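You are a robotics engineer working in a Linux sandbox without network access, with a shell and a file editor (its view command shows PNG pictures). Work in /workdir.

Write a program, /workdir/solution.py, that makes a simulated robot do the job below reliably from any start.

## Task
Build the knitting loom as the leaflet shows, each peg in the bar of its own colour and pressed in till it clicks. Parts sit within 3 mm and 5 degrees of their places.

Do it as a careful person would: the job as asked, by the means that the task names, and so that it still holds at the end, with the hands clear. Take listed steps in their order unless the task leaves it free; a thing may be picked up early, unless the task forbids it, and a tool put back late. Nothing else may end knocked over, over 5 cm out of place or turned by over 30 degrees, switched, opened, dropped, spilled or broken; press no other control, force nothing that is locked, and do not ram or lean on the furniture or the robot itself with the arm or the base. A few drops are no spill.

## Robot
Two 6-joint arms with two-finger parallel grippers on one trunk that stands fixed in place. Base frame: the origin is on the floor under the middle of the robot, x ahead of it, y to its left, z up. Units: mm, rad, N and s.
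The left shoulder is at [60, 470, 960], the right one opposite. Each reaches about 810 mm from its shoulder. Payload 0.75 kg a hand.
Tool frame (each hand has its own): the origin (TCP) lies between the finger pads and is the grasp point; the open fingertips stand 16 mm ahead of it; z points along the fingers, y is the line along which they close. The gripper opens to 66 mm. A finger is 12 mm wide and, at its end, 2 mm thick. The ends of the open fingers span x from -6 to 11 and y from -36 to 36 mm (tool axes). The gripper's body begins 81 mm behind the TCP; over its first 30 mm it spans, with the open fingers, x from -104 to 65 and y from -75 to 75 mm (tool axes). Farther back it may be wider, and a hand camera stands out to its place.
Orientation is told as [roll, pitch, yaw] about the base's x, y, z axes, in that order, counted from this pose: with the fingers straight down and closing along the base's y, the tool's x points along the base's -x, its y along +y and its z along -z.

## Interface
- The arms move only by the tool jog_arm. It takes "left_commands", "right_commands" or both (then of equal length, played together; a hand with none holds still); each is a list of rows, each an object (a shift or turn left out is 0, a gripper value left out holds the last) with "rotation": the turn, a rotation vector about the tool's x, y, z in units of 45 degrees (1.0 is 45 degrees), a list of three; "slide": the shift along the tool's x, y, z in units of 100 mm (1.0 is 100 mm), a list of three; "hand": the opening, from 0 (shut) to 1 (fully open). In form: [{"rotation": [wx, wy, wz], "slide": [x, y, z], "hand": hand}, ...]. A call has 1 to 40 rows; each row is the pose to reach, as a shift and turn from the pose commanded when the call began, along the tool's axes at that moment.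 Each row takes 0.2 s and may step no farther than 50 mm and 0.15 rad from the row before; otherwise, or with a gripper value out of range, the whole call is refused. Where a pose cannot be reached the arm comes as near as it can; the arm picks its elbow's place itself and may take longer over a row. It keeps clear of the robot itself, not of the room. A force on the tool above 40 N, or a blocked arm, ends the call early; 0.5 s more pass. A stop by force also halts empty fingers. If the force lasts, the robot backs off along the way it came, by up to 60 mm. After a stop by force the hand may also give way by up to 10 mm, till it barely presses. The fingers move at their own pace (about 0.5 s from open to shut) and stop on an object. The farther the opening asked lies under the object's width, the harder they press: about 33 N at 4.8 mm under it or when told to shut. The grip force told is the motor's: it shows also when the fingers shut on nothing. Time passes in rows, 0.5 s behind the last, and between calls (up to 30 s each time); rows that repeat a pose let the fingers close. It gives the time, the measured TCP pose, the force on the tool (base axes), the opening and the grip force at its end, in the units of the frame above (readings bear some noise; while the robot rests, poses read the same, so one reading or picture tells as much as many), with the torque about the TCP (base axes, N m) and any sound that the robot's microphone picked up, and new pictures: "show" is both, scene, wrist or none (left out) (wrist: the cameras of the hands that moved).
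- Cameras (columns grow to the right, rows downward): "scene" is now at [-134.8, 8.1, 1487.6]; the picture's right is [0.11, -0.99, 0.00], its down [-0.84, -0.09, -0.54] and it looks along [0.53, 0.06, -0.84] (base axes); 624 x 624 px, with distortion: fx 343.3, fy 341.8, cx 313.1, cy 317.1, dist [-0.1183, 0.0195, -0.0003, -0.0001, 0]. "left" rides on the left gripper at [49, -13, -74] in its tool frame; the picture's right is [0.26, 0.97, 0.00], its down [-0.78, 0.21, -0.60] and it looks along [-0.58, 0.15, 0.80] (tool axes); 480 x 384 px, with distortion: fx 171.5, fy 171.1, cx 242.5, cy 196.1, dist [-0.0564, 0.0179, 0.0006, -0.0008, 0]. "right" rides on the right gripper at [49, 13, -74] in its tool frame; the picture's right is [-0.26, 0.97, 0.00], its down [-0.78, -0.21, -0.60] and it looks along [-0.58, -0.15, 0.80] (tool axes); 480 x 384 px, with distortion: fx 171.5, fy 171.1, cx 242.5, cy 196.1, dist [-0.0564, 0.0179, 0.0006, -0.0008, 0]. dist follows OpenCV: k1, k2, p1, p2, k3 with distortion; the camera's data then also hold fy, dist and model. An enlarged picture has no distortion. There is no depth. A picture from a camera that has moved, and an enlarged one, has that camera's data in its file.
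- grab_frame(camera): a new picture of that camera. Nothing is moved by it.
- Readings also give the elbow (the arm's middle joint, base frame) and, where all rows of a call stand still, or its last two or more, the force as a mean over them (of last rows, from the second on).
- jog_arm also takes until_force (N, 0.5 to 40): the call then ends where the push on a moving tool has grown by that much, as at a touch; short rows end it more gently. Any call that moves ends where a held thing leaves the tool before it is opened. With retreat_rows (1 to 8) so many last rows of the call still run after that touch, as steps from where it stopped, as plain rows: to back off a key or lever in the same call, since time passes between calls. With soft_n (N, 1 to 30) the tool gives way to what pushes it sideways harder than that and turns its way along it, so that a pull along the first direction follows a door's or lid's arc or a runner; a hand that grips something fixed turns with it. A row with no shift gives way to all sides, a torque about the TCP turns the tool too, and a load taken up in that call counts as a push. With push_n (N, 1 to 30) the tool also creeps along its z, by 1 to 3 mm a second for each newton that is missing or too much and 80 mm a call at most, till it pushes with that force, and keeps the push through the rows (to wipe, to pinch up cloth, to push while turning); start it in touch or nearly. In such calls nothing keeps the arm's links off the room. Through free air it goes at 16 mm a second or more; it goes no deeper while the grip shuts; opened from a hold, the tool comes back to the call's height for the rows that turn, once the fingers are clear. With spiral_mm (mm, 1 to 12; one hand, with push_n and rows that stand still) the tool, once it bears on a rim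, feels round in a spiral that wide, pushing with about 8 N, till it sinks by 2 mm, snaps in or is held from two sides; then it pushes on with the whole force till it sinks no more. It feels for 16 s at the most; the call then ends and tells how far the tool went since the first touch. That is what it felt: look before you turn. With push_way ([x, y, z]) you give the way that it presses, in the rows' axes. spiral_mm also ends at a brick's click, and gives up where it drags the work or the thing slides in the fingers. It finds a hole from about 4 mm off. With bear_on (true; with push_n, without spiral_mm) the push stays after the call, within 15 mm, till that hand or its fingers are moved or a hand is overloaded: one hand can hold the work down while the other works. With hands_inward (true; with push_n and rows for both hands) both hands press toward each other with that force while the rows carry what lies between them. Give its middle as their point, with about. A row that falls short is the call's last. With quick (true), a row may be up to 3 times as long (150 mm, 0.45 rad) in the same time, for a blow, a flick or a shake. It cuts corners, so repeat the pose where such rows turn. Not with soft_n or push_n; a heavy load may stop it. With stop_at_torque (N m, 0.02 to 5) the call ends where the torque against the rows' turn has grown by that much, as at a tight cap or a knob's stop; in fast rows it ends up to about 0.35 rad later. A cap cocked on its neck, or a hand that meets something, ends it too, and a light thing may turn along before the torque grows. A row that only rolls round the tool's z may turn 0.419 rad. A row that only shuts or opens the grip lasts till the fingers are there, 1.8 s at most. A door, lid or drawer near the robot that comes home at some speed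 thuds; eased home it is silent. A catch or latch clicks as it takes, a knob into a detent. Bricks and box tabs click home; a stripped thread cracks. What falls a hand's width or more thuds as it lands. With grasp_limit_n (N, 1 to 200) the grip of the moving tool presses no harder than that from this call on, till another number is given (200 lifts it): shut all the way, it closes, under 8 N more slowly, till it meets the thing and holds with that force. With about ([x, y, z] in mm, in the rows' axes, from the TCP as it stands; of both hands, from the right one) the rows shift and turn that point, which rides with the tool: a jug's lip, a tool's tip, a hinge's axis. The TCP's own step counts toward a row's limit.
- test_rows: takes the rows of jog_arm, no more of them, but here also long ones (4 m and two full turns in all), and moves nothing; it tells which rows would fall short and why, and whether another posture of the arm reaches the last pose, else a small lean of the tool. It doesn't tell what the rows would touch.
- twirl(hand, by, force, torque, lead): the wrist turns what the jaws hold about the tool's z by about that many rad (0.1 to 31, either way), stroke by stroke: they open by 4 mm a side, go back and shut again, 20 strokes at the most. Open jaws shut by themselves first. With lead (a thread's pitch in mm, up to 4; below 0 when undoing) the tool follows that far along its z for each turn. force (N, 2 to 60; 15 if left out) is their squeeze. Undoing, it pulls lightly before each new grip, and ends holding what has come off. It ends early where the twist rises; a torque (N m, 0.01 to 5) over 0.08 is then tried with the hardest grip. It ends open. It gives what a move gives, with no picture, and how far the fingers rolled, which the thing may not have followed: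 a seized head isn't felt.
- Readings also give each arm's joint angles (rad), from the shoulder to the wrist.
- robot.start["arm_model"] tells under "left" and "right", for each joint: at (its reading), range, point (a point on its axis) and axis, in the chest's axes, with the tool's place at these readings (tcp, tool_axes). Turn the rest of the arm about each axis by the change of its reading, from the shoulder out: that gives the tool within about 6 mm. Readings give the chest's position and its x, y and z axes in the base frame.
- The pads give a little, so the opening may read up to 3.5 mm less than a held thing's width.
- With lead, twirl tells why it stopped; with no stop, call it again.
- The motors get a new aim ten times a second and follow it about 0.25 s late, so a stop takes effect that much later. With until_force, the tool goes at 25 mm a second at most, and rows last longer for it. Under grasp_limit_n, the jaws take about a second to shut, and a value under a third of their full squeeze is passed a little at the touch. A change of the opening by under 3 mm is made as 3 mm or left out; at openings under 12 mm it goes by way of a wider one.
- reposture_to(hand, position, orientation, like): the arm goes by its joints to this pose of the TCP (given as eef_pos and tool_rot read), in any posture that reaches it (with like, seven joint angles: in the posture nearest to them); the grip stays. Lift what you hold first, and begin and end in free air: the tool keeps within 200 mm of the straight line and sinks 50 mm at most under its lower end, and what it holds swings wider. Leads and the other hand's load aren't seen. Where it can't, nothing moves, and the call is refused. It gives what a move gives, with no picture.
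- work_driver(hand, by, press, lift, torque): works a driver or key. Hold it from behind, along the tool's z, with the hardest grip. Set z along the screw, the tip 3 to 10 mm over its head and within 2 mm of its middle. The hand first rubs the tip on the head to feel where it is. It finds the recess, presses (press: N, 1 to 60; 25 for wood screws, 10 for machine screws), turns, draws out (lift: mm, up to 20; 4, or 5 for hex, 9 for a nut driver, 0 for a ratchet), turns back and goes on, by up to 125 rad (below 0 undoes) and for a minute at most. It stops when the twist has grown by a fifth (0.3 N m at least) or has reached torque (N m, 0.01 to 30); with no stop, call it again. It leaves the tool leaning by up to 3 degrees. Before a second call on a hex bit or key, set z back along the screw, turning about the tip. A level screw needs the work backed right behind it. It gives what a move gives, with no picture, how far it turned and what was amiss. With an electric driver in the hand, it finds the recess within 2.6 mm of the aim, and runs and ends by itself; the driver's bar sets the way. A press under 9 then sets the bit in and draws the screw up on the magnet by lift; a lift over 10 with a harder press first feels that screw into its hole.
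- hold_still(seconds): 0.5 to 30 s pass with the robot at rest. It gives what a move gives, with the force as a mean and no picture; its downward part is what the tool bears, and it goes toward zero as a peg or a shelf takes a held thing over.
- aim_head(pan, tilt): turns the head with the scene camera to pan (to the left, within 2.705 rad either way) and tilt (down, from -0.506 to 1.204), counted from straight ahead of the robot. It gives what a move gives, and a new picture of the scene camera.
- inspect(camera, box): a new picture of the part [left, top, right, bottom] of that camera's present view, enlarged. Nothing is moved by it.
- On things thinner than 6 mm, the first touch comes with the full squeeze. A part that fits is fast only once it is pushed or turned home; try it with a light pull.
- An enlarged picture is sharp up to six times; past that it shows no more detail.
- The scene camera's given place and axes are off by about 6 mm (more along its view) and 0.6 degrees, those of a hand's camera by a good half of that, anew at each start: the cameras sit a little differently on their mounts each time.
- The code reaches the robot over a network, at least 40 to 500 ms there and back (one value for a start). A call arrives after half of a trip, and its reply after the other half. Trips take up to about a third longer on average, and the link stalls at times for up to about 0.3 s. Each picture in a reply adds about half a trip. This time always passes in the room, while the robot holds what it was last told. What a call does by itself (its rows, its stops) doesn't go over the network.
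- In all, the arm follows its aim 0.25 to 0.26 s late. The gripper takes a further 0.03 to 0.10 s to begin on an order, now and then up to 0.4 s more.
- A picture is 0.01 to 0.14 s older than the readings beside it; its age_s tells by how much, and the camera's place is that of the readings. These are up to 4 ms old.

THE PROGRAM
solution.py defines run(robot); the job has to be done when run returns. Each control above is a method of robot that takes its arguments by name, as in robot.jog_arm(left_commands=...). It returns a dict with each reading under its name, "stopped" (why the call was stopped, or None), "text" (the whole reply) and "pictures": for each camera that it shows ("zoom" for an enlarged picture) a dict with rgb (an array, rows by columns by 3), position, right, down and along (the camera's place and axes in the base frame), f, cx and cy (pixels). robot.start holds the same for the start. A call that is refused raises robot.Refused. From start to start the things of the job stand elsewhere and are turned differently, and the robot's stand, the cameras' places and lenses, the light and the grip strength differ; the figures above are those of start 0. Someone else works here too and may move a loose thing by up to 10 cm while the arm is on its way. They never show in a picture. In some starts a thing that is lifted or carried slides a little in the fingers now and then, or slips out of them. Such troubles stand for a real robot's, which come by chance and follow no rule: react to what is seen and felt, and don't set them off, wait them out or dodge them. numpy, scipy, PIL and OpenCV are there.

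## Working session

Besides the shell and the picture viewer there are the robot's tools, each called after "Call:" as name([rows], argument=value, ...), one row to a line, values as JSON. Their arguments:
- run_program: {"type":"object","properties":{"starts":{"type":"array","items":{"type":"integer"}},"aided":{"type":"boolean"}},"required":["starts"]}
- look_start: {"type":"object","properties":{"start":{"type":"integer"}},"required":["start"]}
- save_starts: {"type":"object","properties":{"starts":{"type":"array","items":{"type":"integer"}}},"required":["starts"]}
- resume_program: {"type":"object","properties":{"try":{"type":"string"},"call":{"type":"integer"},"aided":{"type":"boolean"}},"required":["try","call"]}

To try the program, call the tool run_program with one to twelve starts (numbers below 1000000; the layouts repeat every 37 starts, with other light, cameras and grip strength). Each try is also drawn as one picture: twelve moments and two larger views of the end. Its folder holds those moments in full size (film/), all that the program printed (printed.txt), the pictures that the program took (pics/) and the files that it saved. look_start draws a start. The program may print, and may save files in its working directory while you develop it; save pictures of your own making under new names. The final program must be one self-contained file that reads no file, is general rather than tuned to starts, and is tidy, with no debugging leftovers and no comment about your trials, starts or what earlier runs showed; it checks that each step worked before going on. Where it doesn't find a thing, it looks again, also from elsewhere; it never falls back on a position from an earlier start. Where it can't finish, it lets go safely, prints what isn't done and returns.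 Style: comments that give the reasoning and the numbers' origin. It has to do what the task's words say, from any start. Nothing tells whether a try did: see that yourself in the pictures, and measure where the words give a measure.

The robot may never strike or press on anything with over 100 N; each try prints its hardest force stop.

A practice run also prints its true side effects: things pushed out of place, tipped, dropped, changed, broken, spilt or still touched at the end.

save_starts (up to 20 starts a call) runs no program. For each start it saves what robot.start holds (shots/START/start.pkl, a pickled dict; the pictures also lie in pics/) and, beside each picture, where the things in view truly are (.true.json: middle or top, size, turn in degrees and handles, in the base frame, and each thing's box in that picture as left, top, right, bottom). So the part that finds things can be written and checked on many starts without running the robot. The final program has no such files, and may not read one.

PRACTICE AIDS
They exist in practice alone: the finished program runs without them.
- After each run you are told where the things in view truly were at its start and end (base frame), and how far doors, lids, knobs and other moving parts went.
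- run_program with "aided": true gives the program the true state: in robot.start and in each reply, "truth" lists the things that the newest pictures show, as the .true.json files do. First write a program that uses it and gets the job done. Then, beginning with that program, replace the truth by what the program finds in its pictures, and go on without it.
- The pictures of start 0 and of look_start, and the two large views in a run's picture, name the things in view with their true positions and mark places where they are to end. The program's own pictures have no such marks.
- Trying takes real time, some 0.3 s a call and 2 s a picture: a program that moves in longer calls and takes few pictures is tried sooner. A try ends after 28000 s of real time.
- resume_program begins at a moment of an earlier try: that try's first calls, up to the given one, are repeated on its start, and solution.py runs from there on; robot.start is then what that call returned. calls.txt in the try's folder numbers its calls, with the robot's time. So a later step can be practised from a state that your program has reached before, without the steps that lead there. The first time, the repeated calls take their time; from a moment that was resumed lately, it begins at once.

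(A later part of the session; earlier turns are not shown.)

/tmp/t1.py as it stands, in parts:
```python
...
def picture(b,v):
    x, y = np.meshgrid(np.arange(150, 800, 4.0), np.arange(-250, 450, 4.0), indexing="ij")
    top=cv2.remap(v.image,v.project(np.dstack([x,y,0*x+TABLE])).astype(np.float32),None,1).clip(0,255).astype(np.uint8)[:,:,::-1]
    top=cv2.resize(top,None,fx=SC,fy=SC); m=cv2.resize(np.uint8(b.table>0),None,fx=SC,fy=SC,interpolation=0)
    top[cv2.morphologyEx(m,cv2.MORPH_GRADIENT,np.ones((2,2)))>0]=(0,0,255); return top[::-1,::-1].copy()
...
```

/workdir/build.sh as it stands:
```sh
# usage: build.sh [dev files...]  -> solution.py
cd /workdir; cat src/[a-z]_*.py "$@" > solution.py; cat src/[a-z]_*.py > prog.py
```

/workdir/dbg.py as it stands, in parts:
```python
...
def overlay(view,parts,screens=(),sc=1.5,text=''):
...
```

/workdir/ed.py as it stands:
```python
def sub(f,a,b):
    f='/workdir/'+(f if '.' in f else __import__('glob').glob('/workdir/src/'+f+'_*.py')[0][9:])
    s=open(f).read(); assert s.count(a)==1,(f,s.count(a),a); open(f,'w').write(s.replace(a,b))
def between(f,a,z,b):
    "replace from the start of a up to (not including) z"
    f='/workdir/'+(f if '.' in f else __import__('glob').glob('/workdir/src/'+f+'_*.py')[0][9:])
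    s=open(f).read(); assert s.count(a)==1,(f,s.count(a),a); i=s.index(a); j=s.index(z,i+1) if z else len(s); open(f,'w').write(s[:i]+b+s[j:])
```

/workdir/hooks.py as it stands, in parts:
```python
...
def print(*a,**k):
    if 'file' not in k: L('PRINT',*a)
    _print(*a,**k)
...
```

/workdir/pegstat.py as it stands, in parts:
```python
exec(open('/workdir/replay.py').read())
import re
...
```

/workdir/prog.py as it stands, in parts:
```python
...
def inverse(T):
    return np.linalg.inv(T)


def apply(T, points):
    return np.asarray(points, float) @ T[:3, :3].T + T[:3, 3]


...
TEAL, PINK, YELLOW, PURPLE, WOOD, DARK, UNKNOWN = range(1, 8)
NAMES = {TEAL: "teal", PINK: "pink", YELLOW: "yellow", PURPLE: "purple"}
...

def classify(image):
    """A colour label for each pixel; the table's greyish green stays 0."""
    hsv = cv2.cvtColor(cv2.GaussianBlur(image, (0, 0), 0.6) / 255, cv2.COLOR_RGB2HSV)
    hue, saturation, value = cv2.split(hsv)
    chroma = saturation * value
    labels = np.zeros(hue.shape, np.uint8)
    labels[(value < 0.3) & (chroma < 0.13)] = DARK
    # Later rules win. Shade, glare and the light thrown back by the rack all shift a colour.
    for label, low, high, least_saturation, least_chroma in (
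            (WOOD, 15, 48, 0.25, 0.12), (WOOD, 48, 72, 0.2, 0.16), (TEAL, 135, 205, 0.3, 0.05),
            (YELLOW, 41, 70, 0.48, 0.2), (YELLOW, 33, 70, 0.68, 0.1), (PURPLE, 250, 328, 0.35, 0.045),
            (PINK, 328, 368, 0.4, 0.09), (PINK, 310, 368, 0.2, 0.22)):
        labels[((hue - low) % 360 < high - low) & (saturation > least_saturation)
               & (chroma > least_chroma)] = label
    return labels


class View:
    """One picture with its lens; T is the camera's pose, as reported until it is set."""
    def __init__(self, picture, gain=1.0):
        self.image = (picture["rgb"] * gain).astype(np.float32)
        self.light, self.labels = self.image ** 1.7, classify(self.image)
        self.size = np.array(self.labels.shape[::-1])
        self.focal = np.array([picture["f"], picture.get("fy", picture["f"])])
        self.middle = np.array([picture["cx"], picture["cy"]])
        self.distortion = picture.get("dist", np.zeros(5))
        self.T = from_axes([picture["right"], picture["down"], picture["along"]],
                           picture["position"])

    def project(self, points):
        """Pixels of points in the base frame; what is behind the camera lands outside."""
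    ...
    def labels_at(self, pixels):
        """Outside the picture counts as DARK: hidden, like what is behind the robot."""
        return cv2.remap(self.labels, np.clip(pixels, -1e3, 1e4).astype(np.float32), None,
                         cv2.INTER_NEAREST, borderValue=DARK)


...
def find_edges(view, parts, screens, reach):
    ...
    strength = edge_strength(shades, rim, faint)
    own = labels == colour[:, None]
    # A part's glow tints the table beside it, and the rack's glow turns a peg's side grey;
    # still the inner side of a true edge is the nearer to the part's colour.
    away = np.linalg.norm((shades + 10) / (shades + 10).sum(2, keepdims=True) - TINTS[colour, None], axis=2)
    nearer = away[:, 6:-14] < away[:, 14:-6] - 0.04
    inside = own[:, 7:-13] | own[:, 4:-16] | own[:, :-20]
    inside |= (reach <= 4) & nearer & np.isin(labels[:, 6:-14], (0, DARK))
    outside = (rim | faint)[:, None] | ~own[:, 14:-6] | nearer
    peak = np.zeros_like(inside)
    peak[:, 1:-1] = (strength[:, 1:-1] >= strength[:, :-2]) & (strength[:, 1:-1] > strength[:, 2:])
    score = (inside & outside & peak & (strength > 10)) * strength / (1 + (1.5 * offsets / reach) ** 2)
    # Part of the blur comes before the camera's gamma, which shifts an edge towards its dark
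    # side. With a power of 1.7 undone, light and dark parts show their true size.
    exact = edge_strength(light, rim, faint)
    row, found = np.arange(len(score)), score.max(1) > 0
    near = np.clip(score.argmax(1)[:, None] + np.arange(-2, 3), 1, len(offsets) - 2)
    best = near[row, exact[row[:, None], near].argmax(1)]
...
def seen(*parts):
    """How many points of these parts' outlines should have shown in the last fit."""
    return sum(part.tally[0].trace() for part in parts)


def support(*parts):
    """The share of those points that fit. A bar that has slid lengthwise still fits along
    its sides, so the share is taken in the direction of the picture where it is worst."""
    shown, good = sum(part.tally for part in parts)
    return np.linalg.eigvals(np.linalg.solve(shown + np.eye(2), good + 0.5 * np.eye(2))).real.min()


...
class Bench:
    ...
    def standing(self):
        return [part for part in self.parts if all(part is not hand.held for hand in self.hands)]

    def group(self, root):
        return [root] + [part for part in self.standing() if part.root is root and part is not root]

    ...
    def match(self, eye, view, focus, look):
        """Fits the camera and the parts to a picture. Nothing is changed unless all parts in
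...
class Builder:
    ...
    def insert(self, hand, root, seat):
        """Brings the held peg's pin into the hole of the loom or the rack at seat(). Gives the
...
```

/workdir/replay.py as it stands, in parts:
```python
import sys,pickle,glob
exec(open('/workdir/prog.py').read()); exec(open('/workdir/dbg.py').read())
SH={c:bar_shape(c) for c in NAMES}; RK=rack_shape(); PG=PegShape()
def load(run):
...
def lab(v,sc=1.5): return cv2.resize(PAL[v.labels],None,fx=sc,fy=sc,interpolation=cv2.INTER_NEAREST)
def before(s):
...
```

View /workdir/m.png

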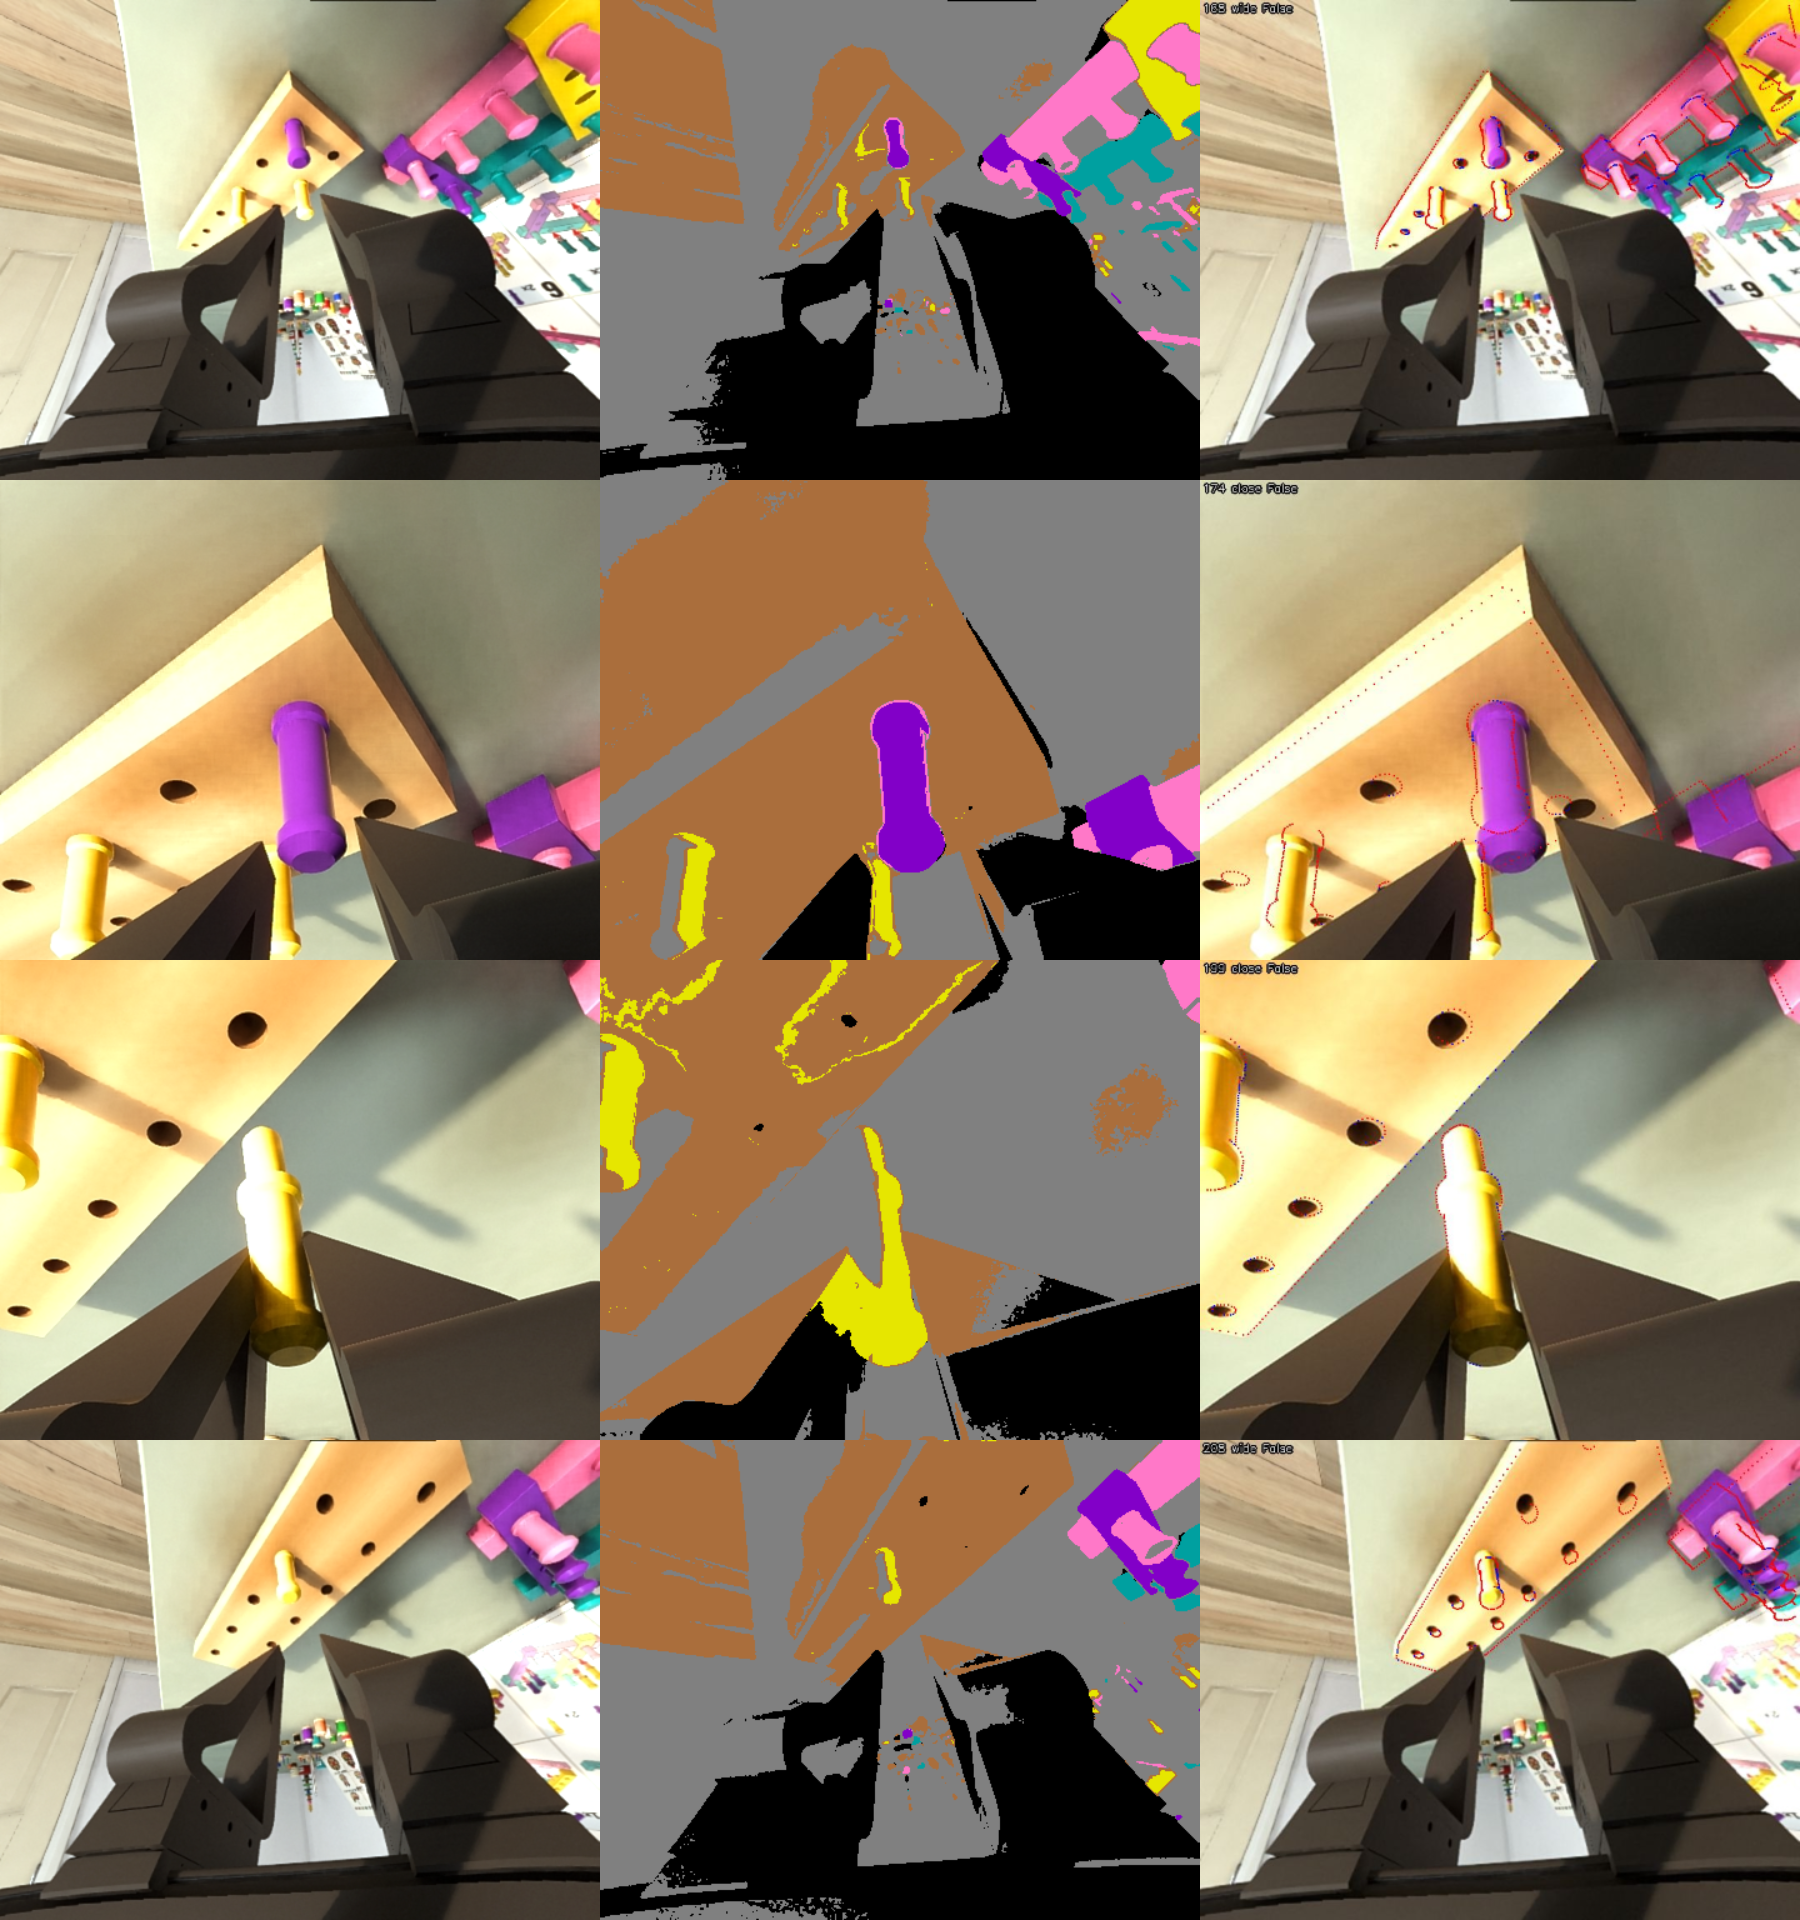

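```bash
cd /workdir && cp -r src /tmp/src_051 && cp prog.py /tmp/prog_051.py && cat > /tmp/burn.py <<'E'
import cv2,glob,numpy as np,os,sys
for d in sorted(glob.glob('/workdir/runs/051_*')+glob.glob('/workdir/runs/042_*')+glob.glob('/workdir/runs/040_*')):
    fs=sorted(glob.glob(d+'/pics/*_zoom.png'))[::6]
    a=np.array([[(im.max(2)>245).mean(),(np.sort(im,2)[...,1]>245).mean(),(im.min(2)>235).mean()] for im in map(cv2.imread,fs)])
    if len(a): print(os.path.basename(d),len(a),(100*a.mean(0)).round(1),(100*a.max(0)).round(1))
E
python3 /tmp/burn.py; cat src/b_shapes.py | sed -n 1,40p; cat ed.py
```

```text
040_start148 19 [1.8 0.  0. ] [7.8 0.  0. ]
040_start149 19 [0.7 0.  0. ] [7.1 0.  0. ]
040_start150 21 [0.6 0.  0. ] [5.8 0.  0. ]
040_start151 14 [4.  0.9 0.2] [10.4  4.   1.1]
040_start152 23 [8.6 2.6 1. ] [16.7  9.3  4.4]
040_start153 18 [4.6 1.8 0.6] [15.4 11.8  9.7]
040_start154 22 [4.1 0.2 0. ] [12.3  2.3  0.1]
040_start155 19 [3.3 0.  0. ] [9.2 0.4 0. ]
040_start156 19 [4.6 1.  0. ] [11.6  6.   0.4]
040_start157 20 [4.9 0.5 0.3] [26.   7.4  5.1]
040_start158 22 [1.9 0.  0. ] [4.6 0.1 0. ]
040_start159 19 [6.4 0.8 0.1] [25.8  4.9  1.1]
042_start151 20 [3.  0.2 0.1] [9.6 3.8 1. ]
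042_start160 2 [11.3  7.7  6.3] [11.3  7.7  6.3]
042_start162 20 [4.4 0.8 0.1] [14.7  2.8  1.1]
042_start163 18 [0.5 0.  0. ] [6.5 0.  0. ]
042_start164 25 [1. 0. 0.] [6.6 0.3 0.2]
042_start165 23 [1.9 0.2 0. ] [11.1  1.3  0.3]
042_start166 19 [2.  0.1 0.1] [11.5  1.   1.1]
042_start167 18 [1.6 0.  0. ] [6.7 0.2 0. ]
042_start188 18 [0.8 0.  0. ] [4.8 0.2 0.1]
042_start189 17 [1.1 0.1 0.1] [4.8 0.7 1.3]
042_start192 18 [4.6 0.8 0.4] [13.3  7.9  7.1]
051_start160 28 [11.8  2.7  1.2] [39.1  8.7  6.2]
051_start161 20 [3.1 0.2 0.1] [10.7  1.9  0.4]
051_start263 17 [1.9 0.  0. ] [11.6  0.1  0.1]
051_start265 19 [0.8 0.  0. ] [5.2 0.  0. ]
051_start271 7 [13.   9.3  8.4] [17.3 13.3 12.4]
051_start276 21 [1.5 0.  0. ] [9.3 0.3 0.3]
051_start335 18 [1.9 0.1 0. ] [12.3  1.7  0. ]
051_start337 19 [1.7 0.8 0.6] [12.4  7.4  5.3]
051_start340 22 [4.1 0.1 0. ] [13.6  2.4  0.1]
051_start341 21 [1.5 0.  0. ] [5.9 0.3 0.1]
051_start411 20 [3.8 0.  0. ] [25.  0.  0.]
051_start422 18 [0.9 0.  0. ] [5.  0.4 0. ]
# ---------------------------------------------------------------- shapes
# Sizes were measured in enlarged hand-camera pictures. Each shape tells which lines of
# sight it blocks, and lists points of its outline as seen from an eye: rows of
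# [point, tangent, outward direction, is the rim of a hole].

TEAL, PINK, YELLOW, PURPLE, WOOD, DARK, UNKNOWN = range(1, 8)
NAMES = {TEAL: "teal", PINK: "pink", YELLOW: "yellow", PURPLE: "purple"}
BAR_LENGTH, BAR_WIDTH, BAR_HEIGHT = 132.0, 20.0, 18.0
HOLES = (-45.0, -15.0, 15.0, 45.0)  # along a bar; the outer two lie in the notches
SPAN = 90.0                         # between the notches, and so between parallel bars
RACK_LENGTH, RACK_WIDTH, RACK_HEIGHT = 214.0, 68.0, 20.0
PIN, PEG_LENGTH = 14.0, 47.4        # a peg's origin is the tip of its pin
SLOTS = [shift(36.0 * (i - 2.5), y, RACK_HEIGHT - PIN) for y in (19.0, -19.0) for i in range(6)]
SOCKETS = [shift(x, 0, BAR_HEIGHT - PIN) for x in HOLES]    # a peg's pose, home in a bar
LYING = pose(turn([0, 1.55, 0]), (-PEG_LENGTH / 2, 0, 5.6))     # and on collar and head, along x
PAD = np.array([3.0, 0.0, 9.0])     # the middle of the fingertips' pads, in the tool's frame


def passes_through(normals, limits, eye, points):
    """Which lines from the eye to the points cross the solid normals @ p <= limits."""
    rate, room = (points - eye) @ normals.T, limits - normals @ eye
    at = room / np.where(abs(rate) < 1e-9, 1e-9, rate)
    enter = np.where(rate <= -1e-9, at, 0).max(1)
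    leave = np.where(rate > -1e-9, at, 1).min(1)
    return np.maximum(enter, 0) < np.minimum(leave, 1)


def signed_distance(beyond):
    """From how far a point lies beyond a solid's faces in each direction; below 0 inside."""
    return np.linalg.norm(np.maximum(beyond, 0), axis=-1) + np.minimum(beyond.max(-1), 0)


class Prism:
    """A side profile (x, z), drawn out across y, with holes from above."""

    def __init__(self, colour, profile, width, blocks, holes=(), spacing=1.5):
        self.colour, half = colour, width / 2
        self.blocks = [(np.array([x0, -half, z0]), np.array([x1, half, z1]))
                       for x0, x1, z0, z1 in blocks]
        corners = np.array([(x, 0, z) for x, z in profile], float)
def sub(f,a,b):
    f='/workdir/'+(f if '.' in f else __import__('glob').glob('/workdir/src/'+f+'_*.py')[0][9:])
    s=open(f).read(); assert s.count(a)==1,(f,s.count(a),a); open(f,'w').write(s.replace(a,b))
def between(f,a,z,b):
    "replace from the start of a up to (not including) z"
    f='/workdir/'+(f if '.' in f else __import__('glob').glob('/workdir/src/'+f+'_*.py')[0][9:])
    s=open(f).read(); assert s.count(a)==1,(f,s.count(a),a); i=s.index(a); j=s.index(z,i+1) if z else len(s); open(f,'w').write(s[:i]+b+s[j:])
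```

```bash
cd /workdir && cat > e_tmp.py <<'E'
from ed import *
sub('c','''def classify(image):
    """A colour label for each pixel; the table's greyish green stays 0."""''','''def classify(image, burnt):
    """A colour label for each pixel; the table's greyish green stays 0."""''')
sub('c','''               & (chroma > least_chroma)] = label
    return labels
''','''               & (chroma > least_chroma)] = label
    # Once its red is at the top of the scale, more light turns pink pale and violet.
    labels[burnt & (labels == 0) & (hue > 280) & (saturation > 0.12)] = PINK
    return labels
''')
sub('c','''        self.light, self.labels = self.image ** 1.7, classify(self.image)
''','''        self.burnt = np.uint8(picture["rgb"].max(2) > 245)
        self.light, self.labels = self.image ** 1.7, classify(self.image, self.burnt > 0)
''')
sub('c','''    outside = (rim | faint)[:, None] | ~own[:, 14:-6] | nearer
''','''    # Sunlight bleaches a light part, yellow by way of the colour of wood; then its side of
    # the edge is only known as the brighter one.
    bleached = own | (labels == 0) | (labels == WOOD) & (colour == YELLOW)[:, None]
    bleached &= cv2.remap(view.burnt, grid, None, cv2.INTER_NEAREST) > 0
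    glare = (bleached[:, 6:-14] & np.isin(colour, (PINK, YELLOW, WOOD))[:, None]
             & ((shades[:, 6:-14] - shades[:, 14:-6]).mean(2) > 10))
    inside |= glare
    outside = (rim | faint)[:, None] | ~own[:, 14:-6] | nearer | glare
''')
E
python3 e_tmp.py && sh build.sh dbg.py hooks.py && cat > /tmp/reg.py <<'E'
# reg.py PROG OUT RUN... : replays every match
import sys,pickle,glob,os
os.environ['OMP_NUM_THREADS']='1'
src=open('/workdir/replay.py').read().replace("/workdir/prog.py",sys.argv[1]); exec(src); cv2.setNumThreads(1)
R={}
for run in sys.argv[3:]:
    run,*st=run.split(':'); S=load(run)
    for n,s in enumerate(S,1):
        if not s['pic'] or st and n%int(st[0]): continue
        b,eye,v,focus,look=before(s); [setattr(p,'tally',0*p.tally) for p in b.parts]
        ok=b.match(eye,v,focus,look); ps=focus or [p for p in b.standing() if not p.host]
        R[run,n]=dict(ok=ok,names=[p.name for p in ps],sup=[support(*b.group(p)) for p in ps],seen=[seen(*b.group(p)) for p in ps],err=eye.error.copy(),
           rel=[apply(inverse(eye.pose),p.middle) for p in ps],wide=v.focal[0]<200,hand=isinstance(eye,Hand))
pickle.dump(R,open(sys.argv[2],'wb'))
E
cat > /tmp/cmp.py <<'E'
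import pickle,sys,numpy as np
np.set_printoptions(precision=2,suppress=True,linewidth=170)
A,B=[pickle.load(open(f,'rb')) for f in sys.argv[1:3]]; lim=float(sys.argv[3]) if sys.argv[3:] else .5
for run in sorted({k[0] for k in A}):
    ks=[k for k in A if k[0]==run and k in B]
    print(run,len(ks),'fails',sum(not A[k]['ok'] for k in ks),sum(not B[k]['ok'] for k in ks),'mean sup %.3f %.3f'%tuple(np.mean([min(X[k]['sup']) for k in ks if X[k]['sup']]) for X in(A,B)),'<.55:',*[sum(min(X[k]['sup'])<.55 for k in ks if X[k]['sup']) for X in(A,B)])
    for k in ks:
        a,b=A[k],B[k]; d=max([np.linalg.norm(x-y) for x,y in zip(a['rel'],b['rel'])],default=0)
        if a['ok']!=b['ok'] or d>lim or (np.array(b['sup'])<np.array(a['sup'])-.1).any() or not b['ok']:
            print('   ',k[1],'w' if a['wide'] else 'z',a['ok'],b['ok'],a['names'][:2],np.array(a['sup']),np.array(b['sup']),'d %.1f'%d)
E
(python3 /tmp/reg.py /tmp/prog_051.py /tmp/r0.pkl 051_start160 051_start271 & python3 /tmp/reg.py /workdir/prog.py /tmp/r1.pkl 051_start160 051_start271; wait); python3 /tmp/cmp.py /tmp/r0.pkl /tmp/r1.pkl 1
```

```text
051_start160 255 fails 42 20 mean sup 0.723 0.806 <.55: 76 40
    16 w False False ['pink bar'] [0.03] [0.03] d 0.0
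    17 w False False ['pink bar'] [0.06] [0.06] d 0.0
    112 z False True ['pink peg'] [0.38] [0.96] d 0.7
    113 w False True ['pink peg'] [0.28] [0.77] d 0.6
    114 w False True ['pink peg'] [0.26] [0.75] d 0.8
    168 w False True ['rack'] [0.37] [0.81] d 2.5
    169 w False True ['rack'] [0.36] [0.81] d 2.5
    172 w False True ['rack'] [0.37] [0.74] d 2.6
    173 w True True ['rack'] [0.54] [0.75] d 20.6
    174 z False False ['purple peg'] [0.25] [0.08] d 0.0
    175 w True False ['purple peg'] [0.56] [0.24] d 9.5
    176 z False True ['purple peg'] [0.36] [0.41] d 2.0
    177 z True False ['purple peg'] [0.41] [0.39] d 4.2
    178 z True False ['purple peg'] [0.4] [0.35] d 0.5
    179 z False False ['purple peg'] [0.17] [0.21] d 0.0
    180 w True True ['purple peg'] [0.47] [0.49] d 21.0
    181 z False False ['purple peg'] [0.35] [0.37] d 0.0
    195 z True True ['yellow peg'] [0.51] [0.96] d 1.4
    196 z True True ['yellow peg'] [0.53] [0.96] d 1.1
    199 z False True ['yellow peg'] [0.37] [0.95] d 0.5
    200 w False True ['yellow peg'] [0.36] [0.78] d 0.4
    201 w False True ['yellow peg'] [0.34] [0.79] d 0.8
    208 w False True ['rack'] [0.33] [0.89] d 4.5
    209 w False True ['rack'] [0.31] [0.89] d 4.5
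    212 w False True ['rack'] [0.36] [0.9] d 2.5
    213 w False True ['rack'] [0.34] [0.88] d 2.5
    216 w False True ['rack'] [0.21] [0.86] d 2.6
    217 w False True ['rack'] [0.32] [0.86] d 2.6
    220 w False True ['rack'] [0.19] [0.88] d 2.6
    221 w False True ['rack'] [0.29] [0.89] d 2.6
    224 w False True ['rack'] [0.21] [0.93] d 2.3
    225 w False True ['rack'] [0.28] [0.94] d 2.3
    228 w False True ['rack'] [0.27] [0.87] d 2.3
    229 w False True ['rack'] [0.21] [0.87] d 2.3
    232 w False True ['rack'] [0.36] [0.93] d 3.0
    233 w True True ['rack'] [0.41] [0.93] d 21.5
    234 z False False ['yellow peg'] [0.3] [0.33] d 0.0
    235 w True False ['yellow peg'] [0.42] [0.36] d 3.8
    236 z False False ['yellow peg'] [0.32] [0.32] d 0.0
    237 z False False ['yellow peg'] [0.32] [0.38] d 0.0
    239 z False False ['yellow peg'] [0.34] [0.39] d 0.0
    240 z False False ['yellow peg'] [0.08] [0.38] d 0.0
    241 w False False ['yellow peg'] [0.37] [0.22] d 0.0
    242 w False True ['yellow peg'] [0.36] [0.46] d 10.3
    245 w True True ['rack'] [0.56] [0.87] d 13.6
    246 z False False ['yellow peg'] [0.35] [0.22] d 0.0
    248 z False False ['yellow peg'] [0.38] [0.37] d 0.0
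    249 z False False ['yellow peg'] [0.39] [0.4] d 0.0
    251 z False True ['yellow peg'] [0.4] [0.41] d 0.4
    253 z False False ['yellow peg'] [0.12] [0.34] d 0.0
    254 w False False ['yellow peg'] [0.37] [0.22] d 0.0
    255 w False True ['yellow peg'] [0.37] [0.86] d 11.9
051_start271 60 fails 0 0 mean sup 0.650 0.825 <.55: 26 1
    37 z True True ['teal bar', 'pink bar'] [0.66 0.32 0.77 0.86 0.77] [0.67 0.92 0.85 0.86 0.86] d 1.6
    38 z True True ['teal bar', 'pink bar'] [0.78 0.31 0.86 0.93 0.74] [0.78 0.95 0.86 0.94 0.84] d 1.7
    39 z True True ['teal bar', 'pink bar'] [0.7  0.31 0.9  0.93 0.81] [0.7  0.98 0.89 0.93 0.88] d 1.6
    40 z True True ['teal bar', 'pink bar'] [0.65 0.32 0.88 0.87 0.76] [0.66 0.92 0.91 0.87 0.84] d 1.8
    41 z True True ['teal bar', 'pink bar'] [0.71 0.22 0.89 0.92 0.75] [0.73 0.86 0.9  0.9  0.84] d 1.9
    42 z True True ['teal bar', 'pink bar'] [0.7  0.34 0.8  0.95 0.81] [0.69 0.98 0.82 0.95 0.88] d 1.8
    43 z True True ['teal bar', 'pink bar'] [0.68 0.31 0.76 0.86 0.77] [0.67 0.97 0.76 0.86 0.85] d 2.0
    44 z True True ['teal bar', 'pink bar'] [0.76 0.32 0.93 0.87 0.75] [0.76 0.89 0.93 0.87 0.83] d 2.1
    45 z True True ['teal bar', 'pink bar'] [0.71 0.31 0.76 0.85 0.81] [0.71 0.98 0.78 0.85 0.89] d 2.0
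    46 z True True ['teal bar', 'pink bar'] [0.69 0.32 0.82 0.85 0.78] [0.69 0.97 0.82 0.86 0.86] d 2.2
    47 z True True ['teal bar', 'pink bar'] [0.85 0.33 0.86 0.93 0.73] [0.85 0.98 0.86 0.93 0.83] d 2.3
    48 z True True ['teal bar', 'pink bar'] [0.69 0.31 0.85 0.9  0.81] [0.69 0.98 0.87 0.89 0.89] d 2.2
    49 z True True ['teal bar', 'pink bar'] [0.64 0.29 0.82 0.89 0.73] [0.63 0.95 0.84 0.89 0.84] d 2.2
    50 z True True ['teal bar', 'pink bar'] [0.84 0.33 0.89 0.93 0.74] [0.84 0.95 0.86 0.93 0.83] d 2.4
    51 z True True ['teal bar', 'pink bar'] [0.7  0.32 0.91 0.86 0.76] [0.68 0.98 0.92 0.86 0.85] d 2.2
    52 z True True ['teal bar', 'pink bar'] [0.67 0.31 0.7  0.82 0.78] [0.68 0.97 0.75 0.83 0.86] d 2.4
    53 z True True ['teal bar', 'pink bar'] [0.79 0.32 0.95 0.93 0.73] [0.78 0.88 0.96 0.91 0.83] d 2.3
    54 z True True ['teal bar', 'pink bar'] [0.68 0.32 0.93 0.83 0.76] [0.68 0.98 0.95 0.85 0.85] d 2.2
    55 z True True ['teal bar', 'pink bar'] [0.65 0.31 0.87 0.9  0.77] [0.65 0.95 0.9  0.9  0.86] d 2.3
    56 z True True ['teal bar', 'pink bar'] [0.82 0.34 0.83 0.94 0.75] [0.82 0.98 0.89 0.94 0.84] d 2.4
    57 z True True ['teal bar', 'pink bar'] [0.68 0.32 0.81 0.91 0.79] [0.68 0.98 0.84 0.91 0.87] d 2.2
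    58 z True True ['teal bar', 'pink bar'] [0.68 0.34 0.83 0.9  0.75] [0.67 0.98 0.89 0.91 0.85] d 2.6
    59 z True True ['teal bar', 'pink bar'] [0.77 0.3  0.84 0.88 0.77] [0.78 0.92 0.85 0.88 0.85] d 2.4
    60 z True True ['teal bar', 'pink bar'] [0.69 0.32 0.78 0.9  0.81] [0.69 0.98 0.81 0.9  0.89] d 2.3
```

```bash
cd /workdir && R="040_start152:3 040_start153:3 040_start156:3 040_start157:3 040_start159:3 042_start192:3 051_start411:3 051_start337:3 051_start340:3 051_start276:3 051_start335:3 051_start265:3"; (timeout 560 python3 /tmp/reg.py /tmp/prog_051.py /tmp/r2.pkl $R & timeout 560 python3 /tmp/reg.py /workdir/prog.py /tmp/r3.pkl $R; wait); python3 /tmp/cmp.py /tmp/r2.pkl /tmp/r3.pkl .6
```

```text
040_start152 65 fails 1 1 mean sup 0.848 0.887 <.55: 2 1
    63 w False False ['purple bar'] [0.] [0.] d 0.0
040_start153 51 fails 0 0 mean sup 0.895 0.899 <.55: 1 1
040_start156 55 fails 0 0 mean sup 0.888 0.899 <.55: 1 1
040_start157 56 fails 0 0 mean sup 0.869 0.879 <.55: 1 0
040_start159 54 fails 0 0 mean sup 0.900 0.903 <.55: 1 1
042_start192 52 fails 0 0 mean sup 0.891 0.886 <.55: 1 2
    156 z True True ['teal bar', 'rack'] [0.91 0.81] [0.9  0.45] d 2.9
051_start265 54 fails 0 0 mean sup 0.905 0.904 <.55: 0 0
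051_start276 62 fails 0 0 mean sup 0.906 0.906 <.55: 1 1
051_start335 52 fails 1 1 mean sup 0.880 0.879 <.55: 2 2
    9 w False False ['teal bar'] [0.01] [0.01] d 0.0
051_start337 51 fails 0 0 mean sup 0.898 0.900 <.55: 0 0
051_start340 63 fails 0 0 mean sup 0.910 0.915 <.55: 0 0
051_start411 52 fails 0 0 mean sup 0.907 0.908 <.55: 0 0
```

```bash
cd /workdir && cat > /tmp/a3.py <<'E'
import sys; sys.path.insert(0,'/workdir')
from replay import *
S=load(sys.argv[1]); rows=[]
for n in map(int,sys.argv[2:]):
    s=S[n-1]; b,eye,v,focus,look=before(s); ok=b.match(eye,v,focus,look)
    print([(p.name,round(seen(*b.group(p))),round(support(*b.group(p)),2)) for p in b.standing() if not p.host])
    im=np.clip(v.image,0,255).astype(np.uint8)[...,::-1]
    A=[im,lab(v,1),overlay(v,b.standing(),[],1,'')]
    rows.append(np.hstack([cv2.resize(a,(624,int(624*a.shape[0]/a.shape[1]))) for a in A]))
cv2.imwrite('m.png',np.vstack(rows))
E
python3 /tmp/a3.py 042_start192 156; grep -n "v15[56]" runs/042_start192/log.txt | cut -c1-200
```

```text
[('teal bar', 1817, np.float64(0.9)), ('rack', 85, np.float64(0.45))]
366: v155 c450 h wide z OK [-1.3  1.7  1.4  0.7  0.4 -0.7] tealbarb 2025:0.79 racka 235:0.98  
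367: v156 c451 h close z OK [-1.4  1.8  2.1  0.6  0.3 -0.7] tealbarb 1817:0.91 racka 94:0.81  
```

View /workdir/m.png

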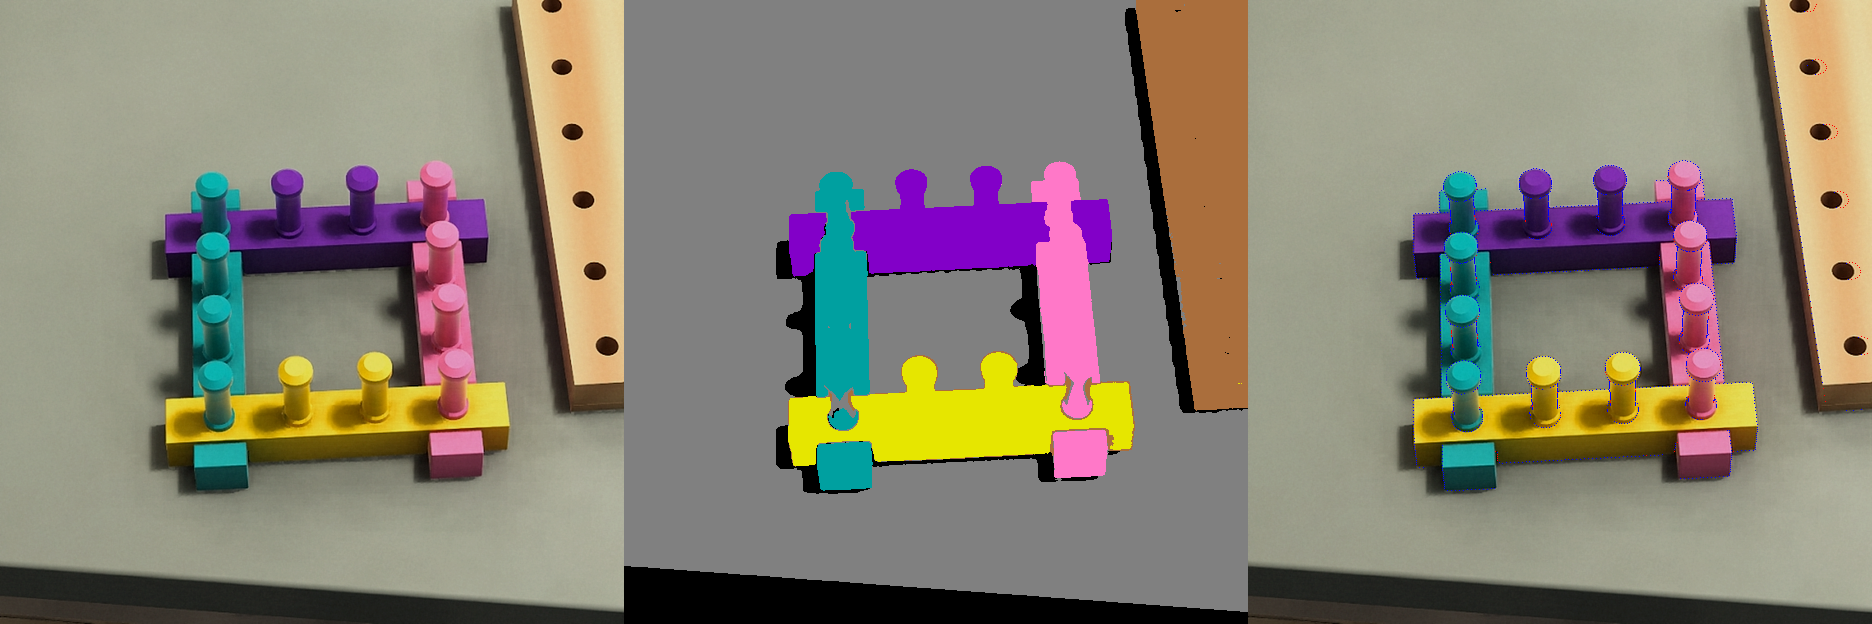

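```bash
cd /workdir && sed 's/| ~own\[:, 14:-6\] | nearer | glare$/| ~own[:, 14:-6] | nearer/' prog.py > /tmp/pA.py && sed 's/| ~own\[:, 14:-6\] | nearer | glare$/| ~own[:, 14:-6] | nearer | glare \& (shades[:, 14:-6, 1] > 170)/' prog.py > /tmp/pB.py && diff prog.py /tmp/pA.py; diff prog.py /tmp/pB.py; R="051_start160 042_start192:3 040_start152:3"; (timeout 560 python3 /tmp/reg.py /tmp/pA.py /tmp/rA.pkl $R & timeout 560 python3 /tmp/reg.py /tmp/pB.py /tmp/rB.pkl $R; wait); python3 - <<'E'
import pickle,numpy as np
L=lambda f:pickle.load(open('/tmp/'+f+'.pkl','rb'))
old={**L('r0'),**L('r2')}; new={**L('r1'),**L('r3')}; A,B=L('rA'),L('rB')
skip=set(range(174,182))|set(range(234,243))|set(range(246,256))|{16,17}
for run in sorted({k[0] for k in A}):
    ks=[k for k in A if k[0]==run and not('160' in run and k[1] in skip)]
    print(run,['%.3f'%np.mean([min(X[k]['sup']) for k in ks]) for X in(old,new,A,B)])
    for k in ks:
        s=[min(X[k]['sup']) for X in(old,new,A,B)]
        if max(s[1:])-min(s[1:])>.08 or min(s[1:])<.55: print('  ',k[1],A[k]['names'][-1],'w' if A[k]['wide'] else 'z',np.round(s,2))
E
```

```text
477c477
<     outside = (rim | faint)[:, None] | ~own[:, 14:-6] | nearer | glare
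---
>     outside = (rim | faint)[:, None] | ~own[:, 14:-6] | nearer
477c477
<     outside = (rim | faint)[:, None] | ~own[:, 14:-6] | nearer | glare
---
>     outside = (rim | faint)[:, None] | ~own[:, 14:-6] | nearer | glare & (shades[:, 14:-6, 1] > 170)
040_start152 ['0.848', '0.887', '0.885', '0.885']
   63 purple bar w [0. 0. 0. 0.]
042_start192 ['0.891', '0.886', '0.892', '0.892']
   27 rack z [0.5 0.5 0.5 0.5]
   156 rack z [0.81 0.45 0.81 0.81]
051_start160 ['0.773', '0.865', '0.841', '0.856']
   18 rack z [0.04 0.03 0.04 0.04]
   20 rack z [0.5 0.5 0.5 0.5]
   32 rack z [0.5 0.5 0.5 0.5]
   50 rack z [0.5 0.5 0.5 0.5]
   61 rack z [0.5 0.5 0.5 0.5]
   122 rack w [0.59 0.92 0.77 0.85]
   139 rack w [0.62 0.93 0.77 0.8 ]
   168 rack w [0.37 0.81 0.71 0.79]
   169 rack w [0.36 0.81 0.7  0.78]
   172 rack w [0.37 0.74 0.64 0.77]
   173 rack w [0.54 0.75 0.52 0.77]
   184 rack w [0.68 0.87 0.74 0.88]
   203 rack z [0.44 0.44 0.44 0.44]
   208 rack w [0.33 0.89 0.67 0.83]
   209 rack w [0.31 0.89 0.55 0.83]
   211 rack z [0.29 0.36 0.29 0.29]
   212 rack w [0.36 0.9  0.65 0.79]
   213 rack w [0.34 0.88 0.59 0.79]
   215 rack z [0.46 0.45 0.46 0.46]
   216 rack w [0.21 0.86 0.63 0.76]
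   217 rack w [0.32 0.86 0.59 0.76]
   219 rack z [0.39 0.38 0.38 0.38]
   220 rack w [0.19 0.88 0.67 0.81]
   221 rack w [0.29 0.89 0.63 0.81]
   223 rack z [0.44 0.45 0.45 0.45]
   224 rack w [0.21 0.93 0.65 0.74]
   225 rack w [0.28 0.94 0.62 0.73]
   228 rack w [0.27 0.87 0.69 0.77]
   229 rack w [0.21 0.87 0.66 0.77]
   231 rack z [0.36 0.28 0.35 0.28]
   232 rack w [0.36 0.93 0.66 0.8 ]
   233 rack w [0.41 0.93 0.59 0.8 ]
   244 rack z [0.39 0.42 0.39 0.39]
   245 rack w [0.56 0.87 0.71 0.83]
```

```bash
cd /workdir && cat > e_tmp.py <<'E'
from ed import *
between('c','''    # Sunlight bleaches a light part''','''    peak = np.zeros_like(inside)''','''    # Sunlight bleaches a light part, yellow by way of the colour of wood, and makes the table
    # beside it glow. Then the part's side of an edge is only known as the brighter one.
    bleached = own | (labels == 0) | (labels == WOOD) & (colour == YELLOW)[:, None]
    bleached &= cv2.remap(view.burnt, grid, None, cv2.INTER_NEAREST) > 0
    glare = (bleached[:, 6:-14] & np.isin(colour, (PINK, YELLOW, WOOD))[:, None]
             & ((shades[:, 6:-14] - shades[:, 14:-6]).mean(2) > 10))
    inside |= glare
    outside = (rim | faint)[:, None] | ~own[:, 14:-6] | nearer | glare & (shades[:, 14:-6, 1] > 170)
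''')
E
python3 e_tmp.py && sh build.sh dbg.py hooks.py && cat > /tmp/votes.py <<'E'
import sys; sys.path.insert(0,'/workdir')
from replay import *
for d in sorted(glob.glob('/workdir/runs/051_*')+glob.glob('/workdir/runs/042_*')+glob.glob('/workdir/runs/040_*')):
    try: s=load(d)[0]
    except Exception as e: continue
    b,eye,v,focus,look=before(s)
    head = np.array([[(x, y, z) for x in (-3, 0, 3) for y in (-3, 0, 3) for z in (36, 42, 47)]])
    m=[]
    for peg in b.pegs:
        l=v.labels_at(v.project(apply(peg.T,head))); c=sorted([int((l==k).sum()) for k in NAMES]); m.append((c[-1]-c[-2],NAMES[peg.colour][:2]))
    print(os.path.basename(d),sorted(m)[:3],s['gain'].round(2))
E
python3 /tmp/votes.py
```

```text
040_start148 [(19, 'pu'), (22, 'te'), (23, 'te')] [1.28 1.36 1.33]
040_start149 [(22, 'pu'), (22, 'pu'), (22, 'te')] [1.15 1.24 1.33]
040_start150 [(15, 'pu'), (20, 'te'), (22, 'pu')] [1.27 1.26 1.23]
040_start151 [(22, 'pu'), (23, 'te'), (24, 'pu')] [0.99 0.97 0.97]
040_start152 [(18, 'ye'), (22, 'ye'), (23, 'pu')] [0.77 0.82 0.88]
040_start153 [(19, 'pu'), (23, 'te'), (24, 'pu')] [0.82 0.87 0.9 ]
040_start154 [(20, 'pu'), (22, 'te'), (23, 'pu')] [0.98 1.03 1.03]
040_start155 [(20, 'pu'), (23, 'te'), (24, 'pu')] [0.98 1.03 1.1 ]
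040_start156 [(21, 'pu'), (21, 'te'), (22, 'te')] [0.87 0.9  0.95]
040_start157 [(21, 'te'), (21, 'te'), (21, 'te')] [0.93 1.01 1.04]
040_start158 [(21, 'pu'), (21, 'te'), (22, 'pu')] [1.18 1.19 1.22]
040_start159 [(15, 'pu'), (21, 'te'), (22, 'pu')] [1.   1.02 1.09]
042_start151 [(23, 'te'), (24, 'pu'), (25, 'pu')] [0.99 0.97 0.97]
042_start160 [(20, 'pu'), (22, 'pu'), (22, 'ye')] [0.98 0.99 1.01]
042_start162 [(21, 'pu'), (23, 'te'), (23, 'te')] [1.03 0.95 0.89]
042_start163 [(21, 'pu'), (21, 'te'), (22, 'te')] [1.11 1.13 1.15]
042_start164 [(23, 'te'), (24, 'pu'), (24, 'te')] [1.07 1.13 1.17]
042_start165 [(24, 'pu'), (24, 'te'), (24, 'te')] [0.98 1.04 1.09]
042_start166 [(21, 'pu'), (21, 'pu'), (21, 'te')] [0.98 1.04 1.08]
042_start167 [(22, 'pu'), (22, 'te'), (23, 'te')] [1.11 1.18 1.2 ]
042_start188 [(17, 'pu'), (22, 'pi'), (22, 'pu')] [1.16 1.17 1.21]
042_start189 [(24, 'te'), (24, 'te'), (25, 'pi')] [1.13 1.21 1.24]
042_start192 [(21, 'pu'), (23, 'pu'), (23, 'te')] [0.91 0.86 0.86]
051_start160 [(15, 'pu'), (20, 'pu'), (21, 'ye')] [0.98 0.99 1.01]
051_start161 [(19, 'pu'), (22, 'te'), (22, 'te')] [1.01 1.05 1.05]
051_start263 [(24, 'pu'), (24, 'te'), (26, 'te')] [1.22 1.34 1.47]
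051_start265 [(21, 'pu'), (22, 'te'), (23, 'pu')] [1.18 1.33 1.43]
051_start271 [(18, 'pu'), (20, 'pu'), (20, 'te')] [0.77 0.81 0.8 ]
051_start276 [(16, 'te'), (16, 'te'), (17, 'pi')] [1.28 1.36 1.41]
051_start335 [(20, 'ye'), (22, 'te'), (23, 'pi')] [0.94 0.97 1.03]
051_start337 [(21, 'pu'), (23, 'pu'), (23, 'te')] [0.76 0.81 0.86]
051_start340 [(20, 'pu'), (22, 'pu'), (22, 'te')] [0.98 1.03 1.11]
051_start341 [(21, 'pu'), (23, 'te'), (23, 'te')] [1.32 1.28 1.18]
051_start411 [(22, 'pu'), (22, 'pu'), (23, 'te')] [1.06 1.12 1.13]
051_start422 [(23, 'pu'), (24, 'pu'), (24, 'te')] [1.47 1.19 1.13]
```

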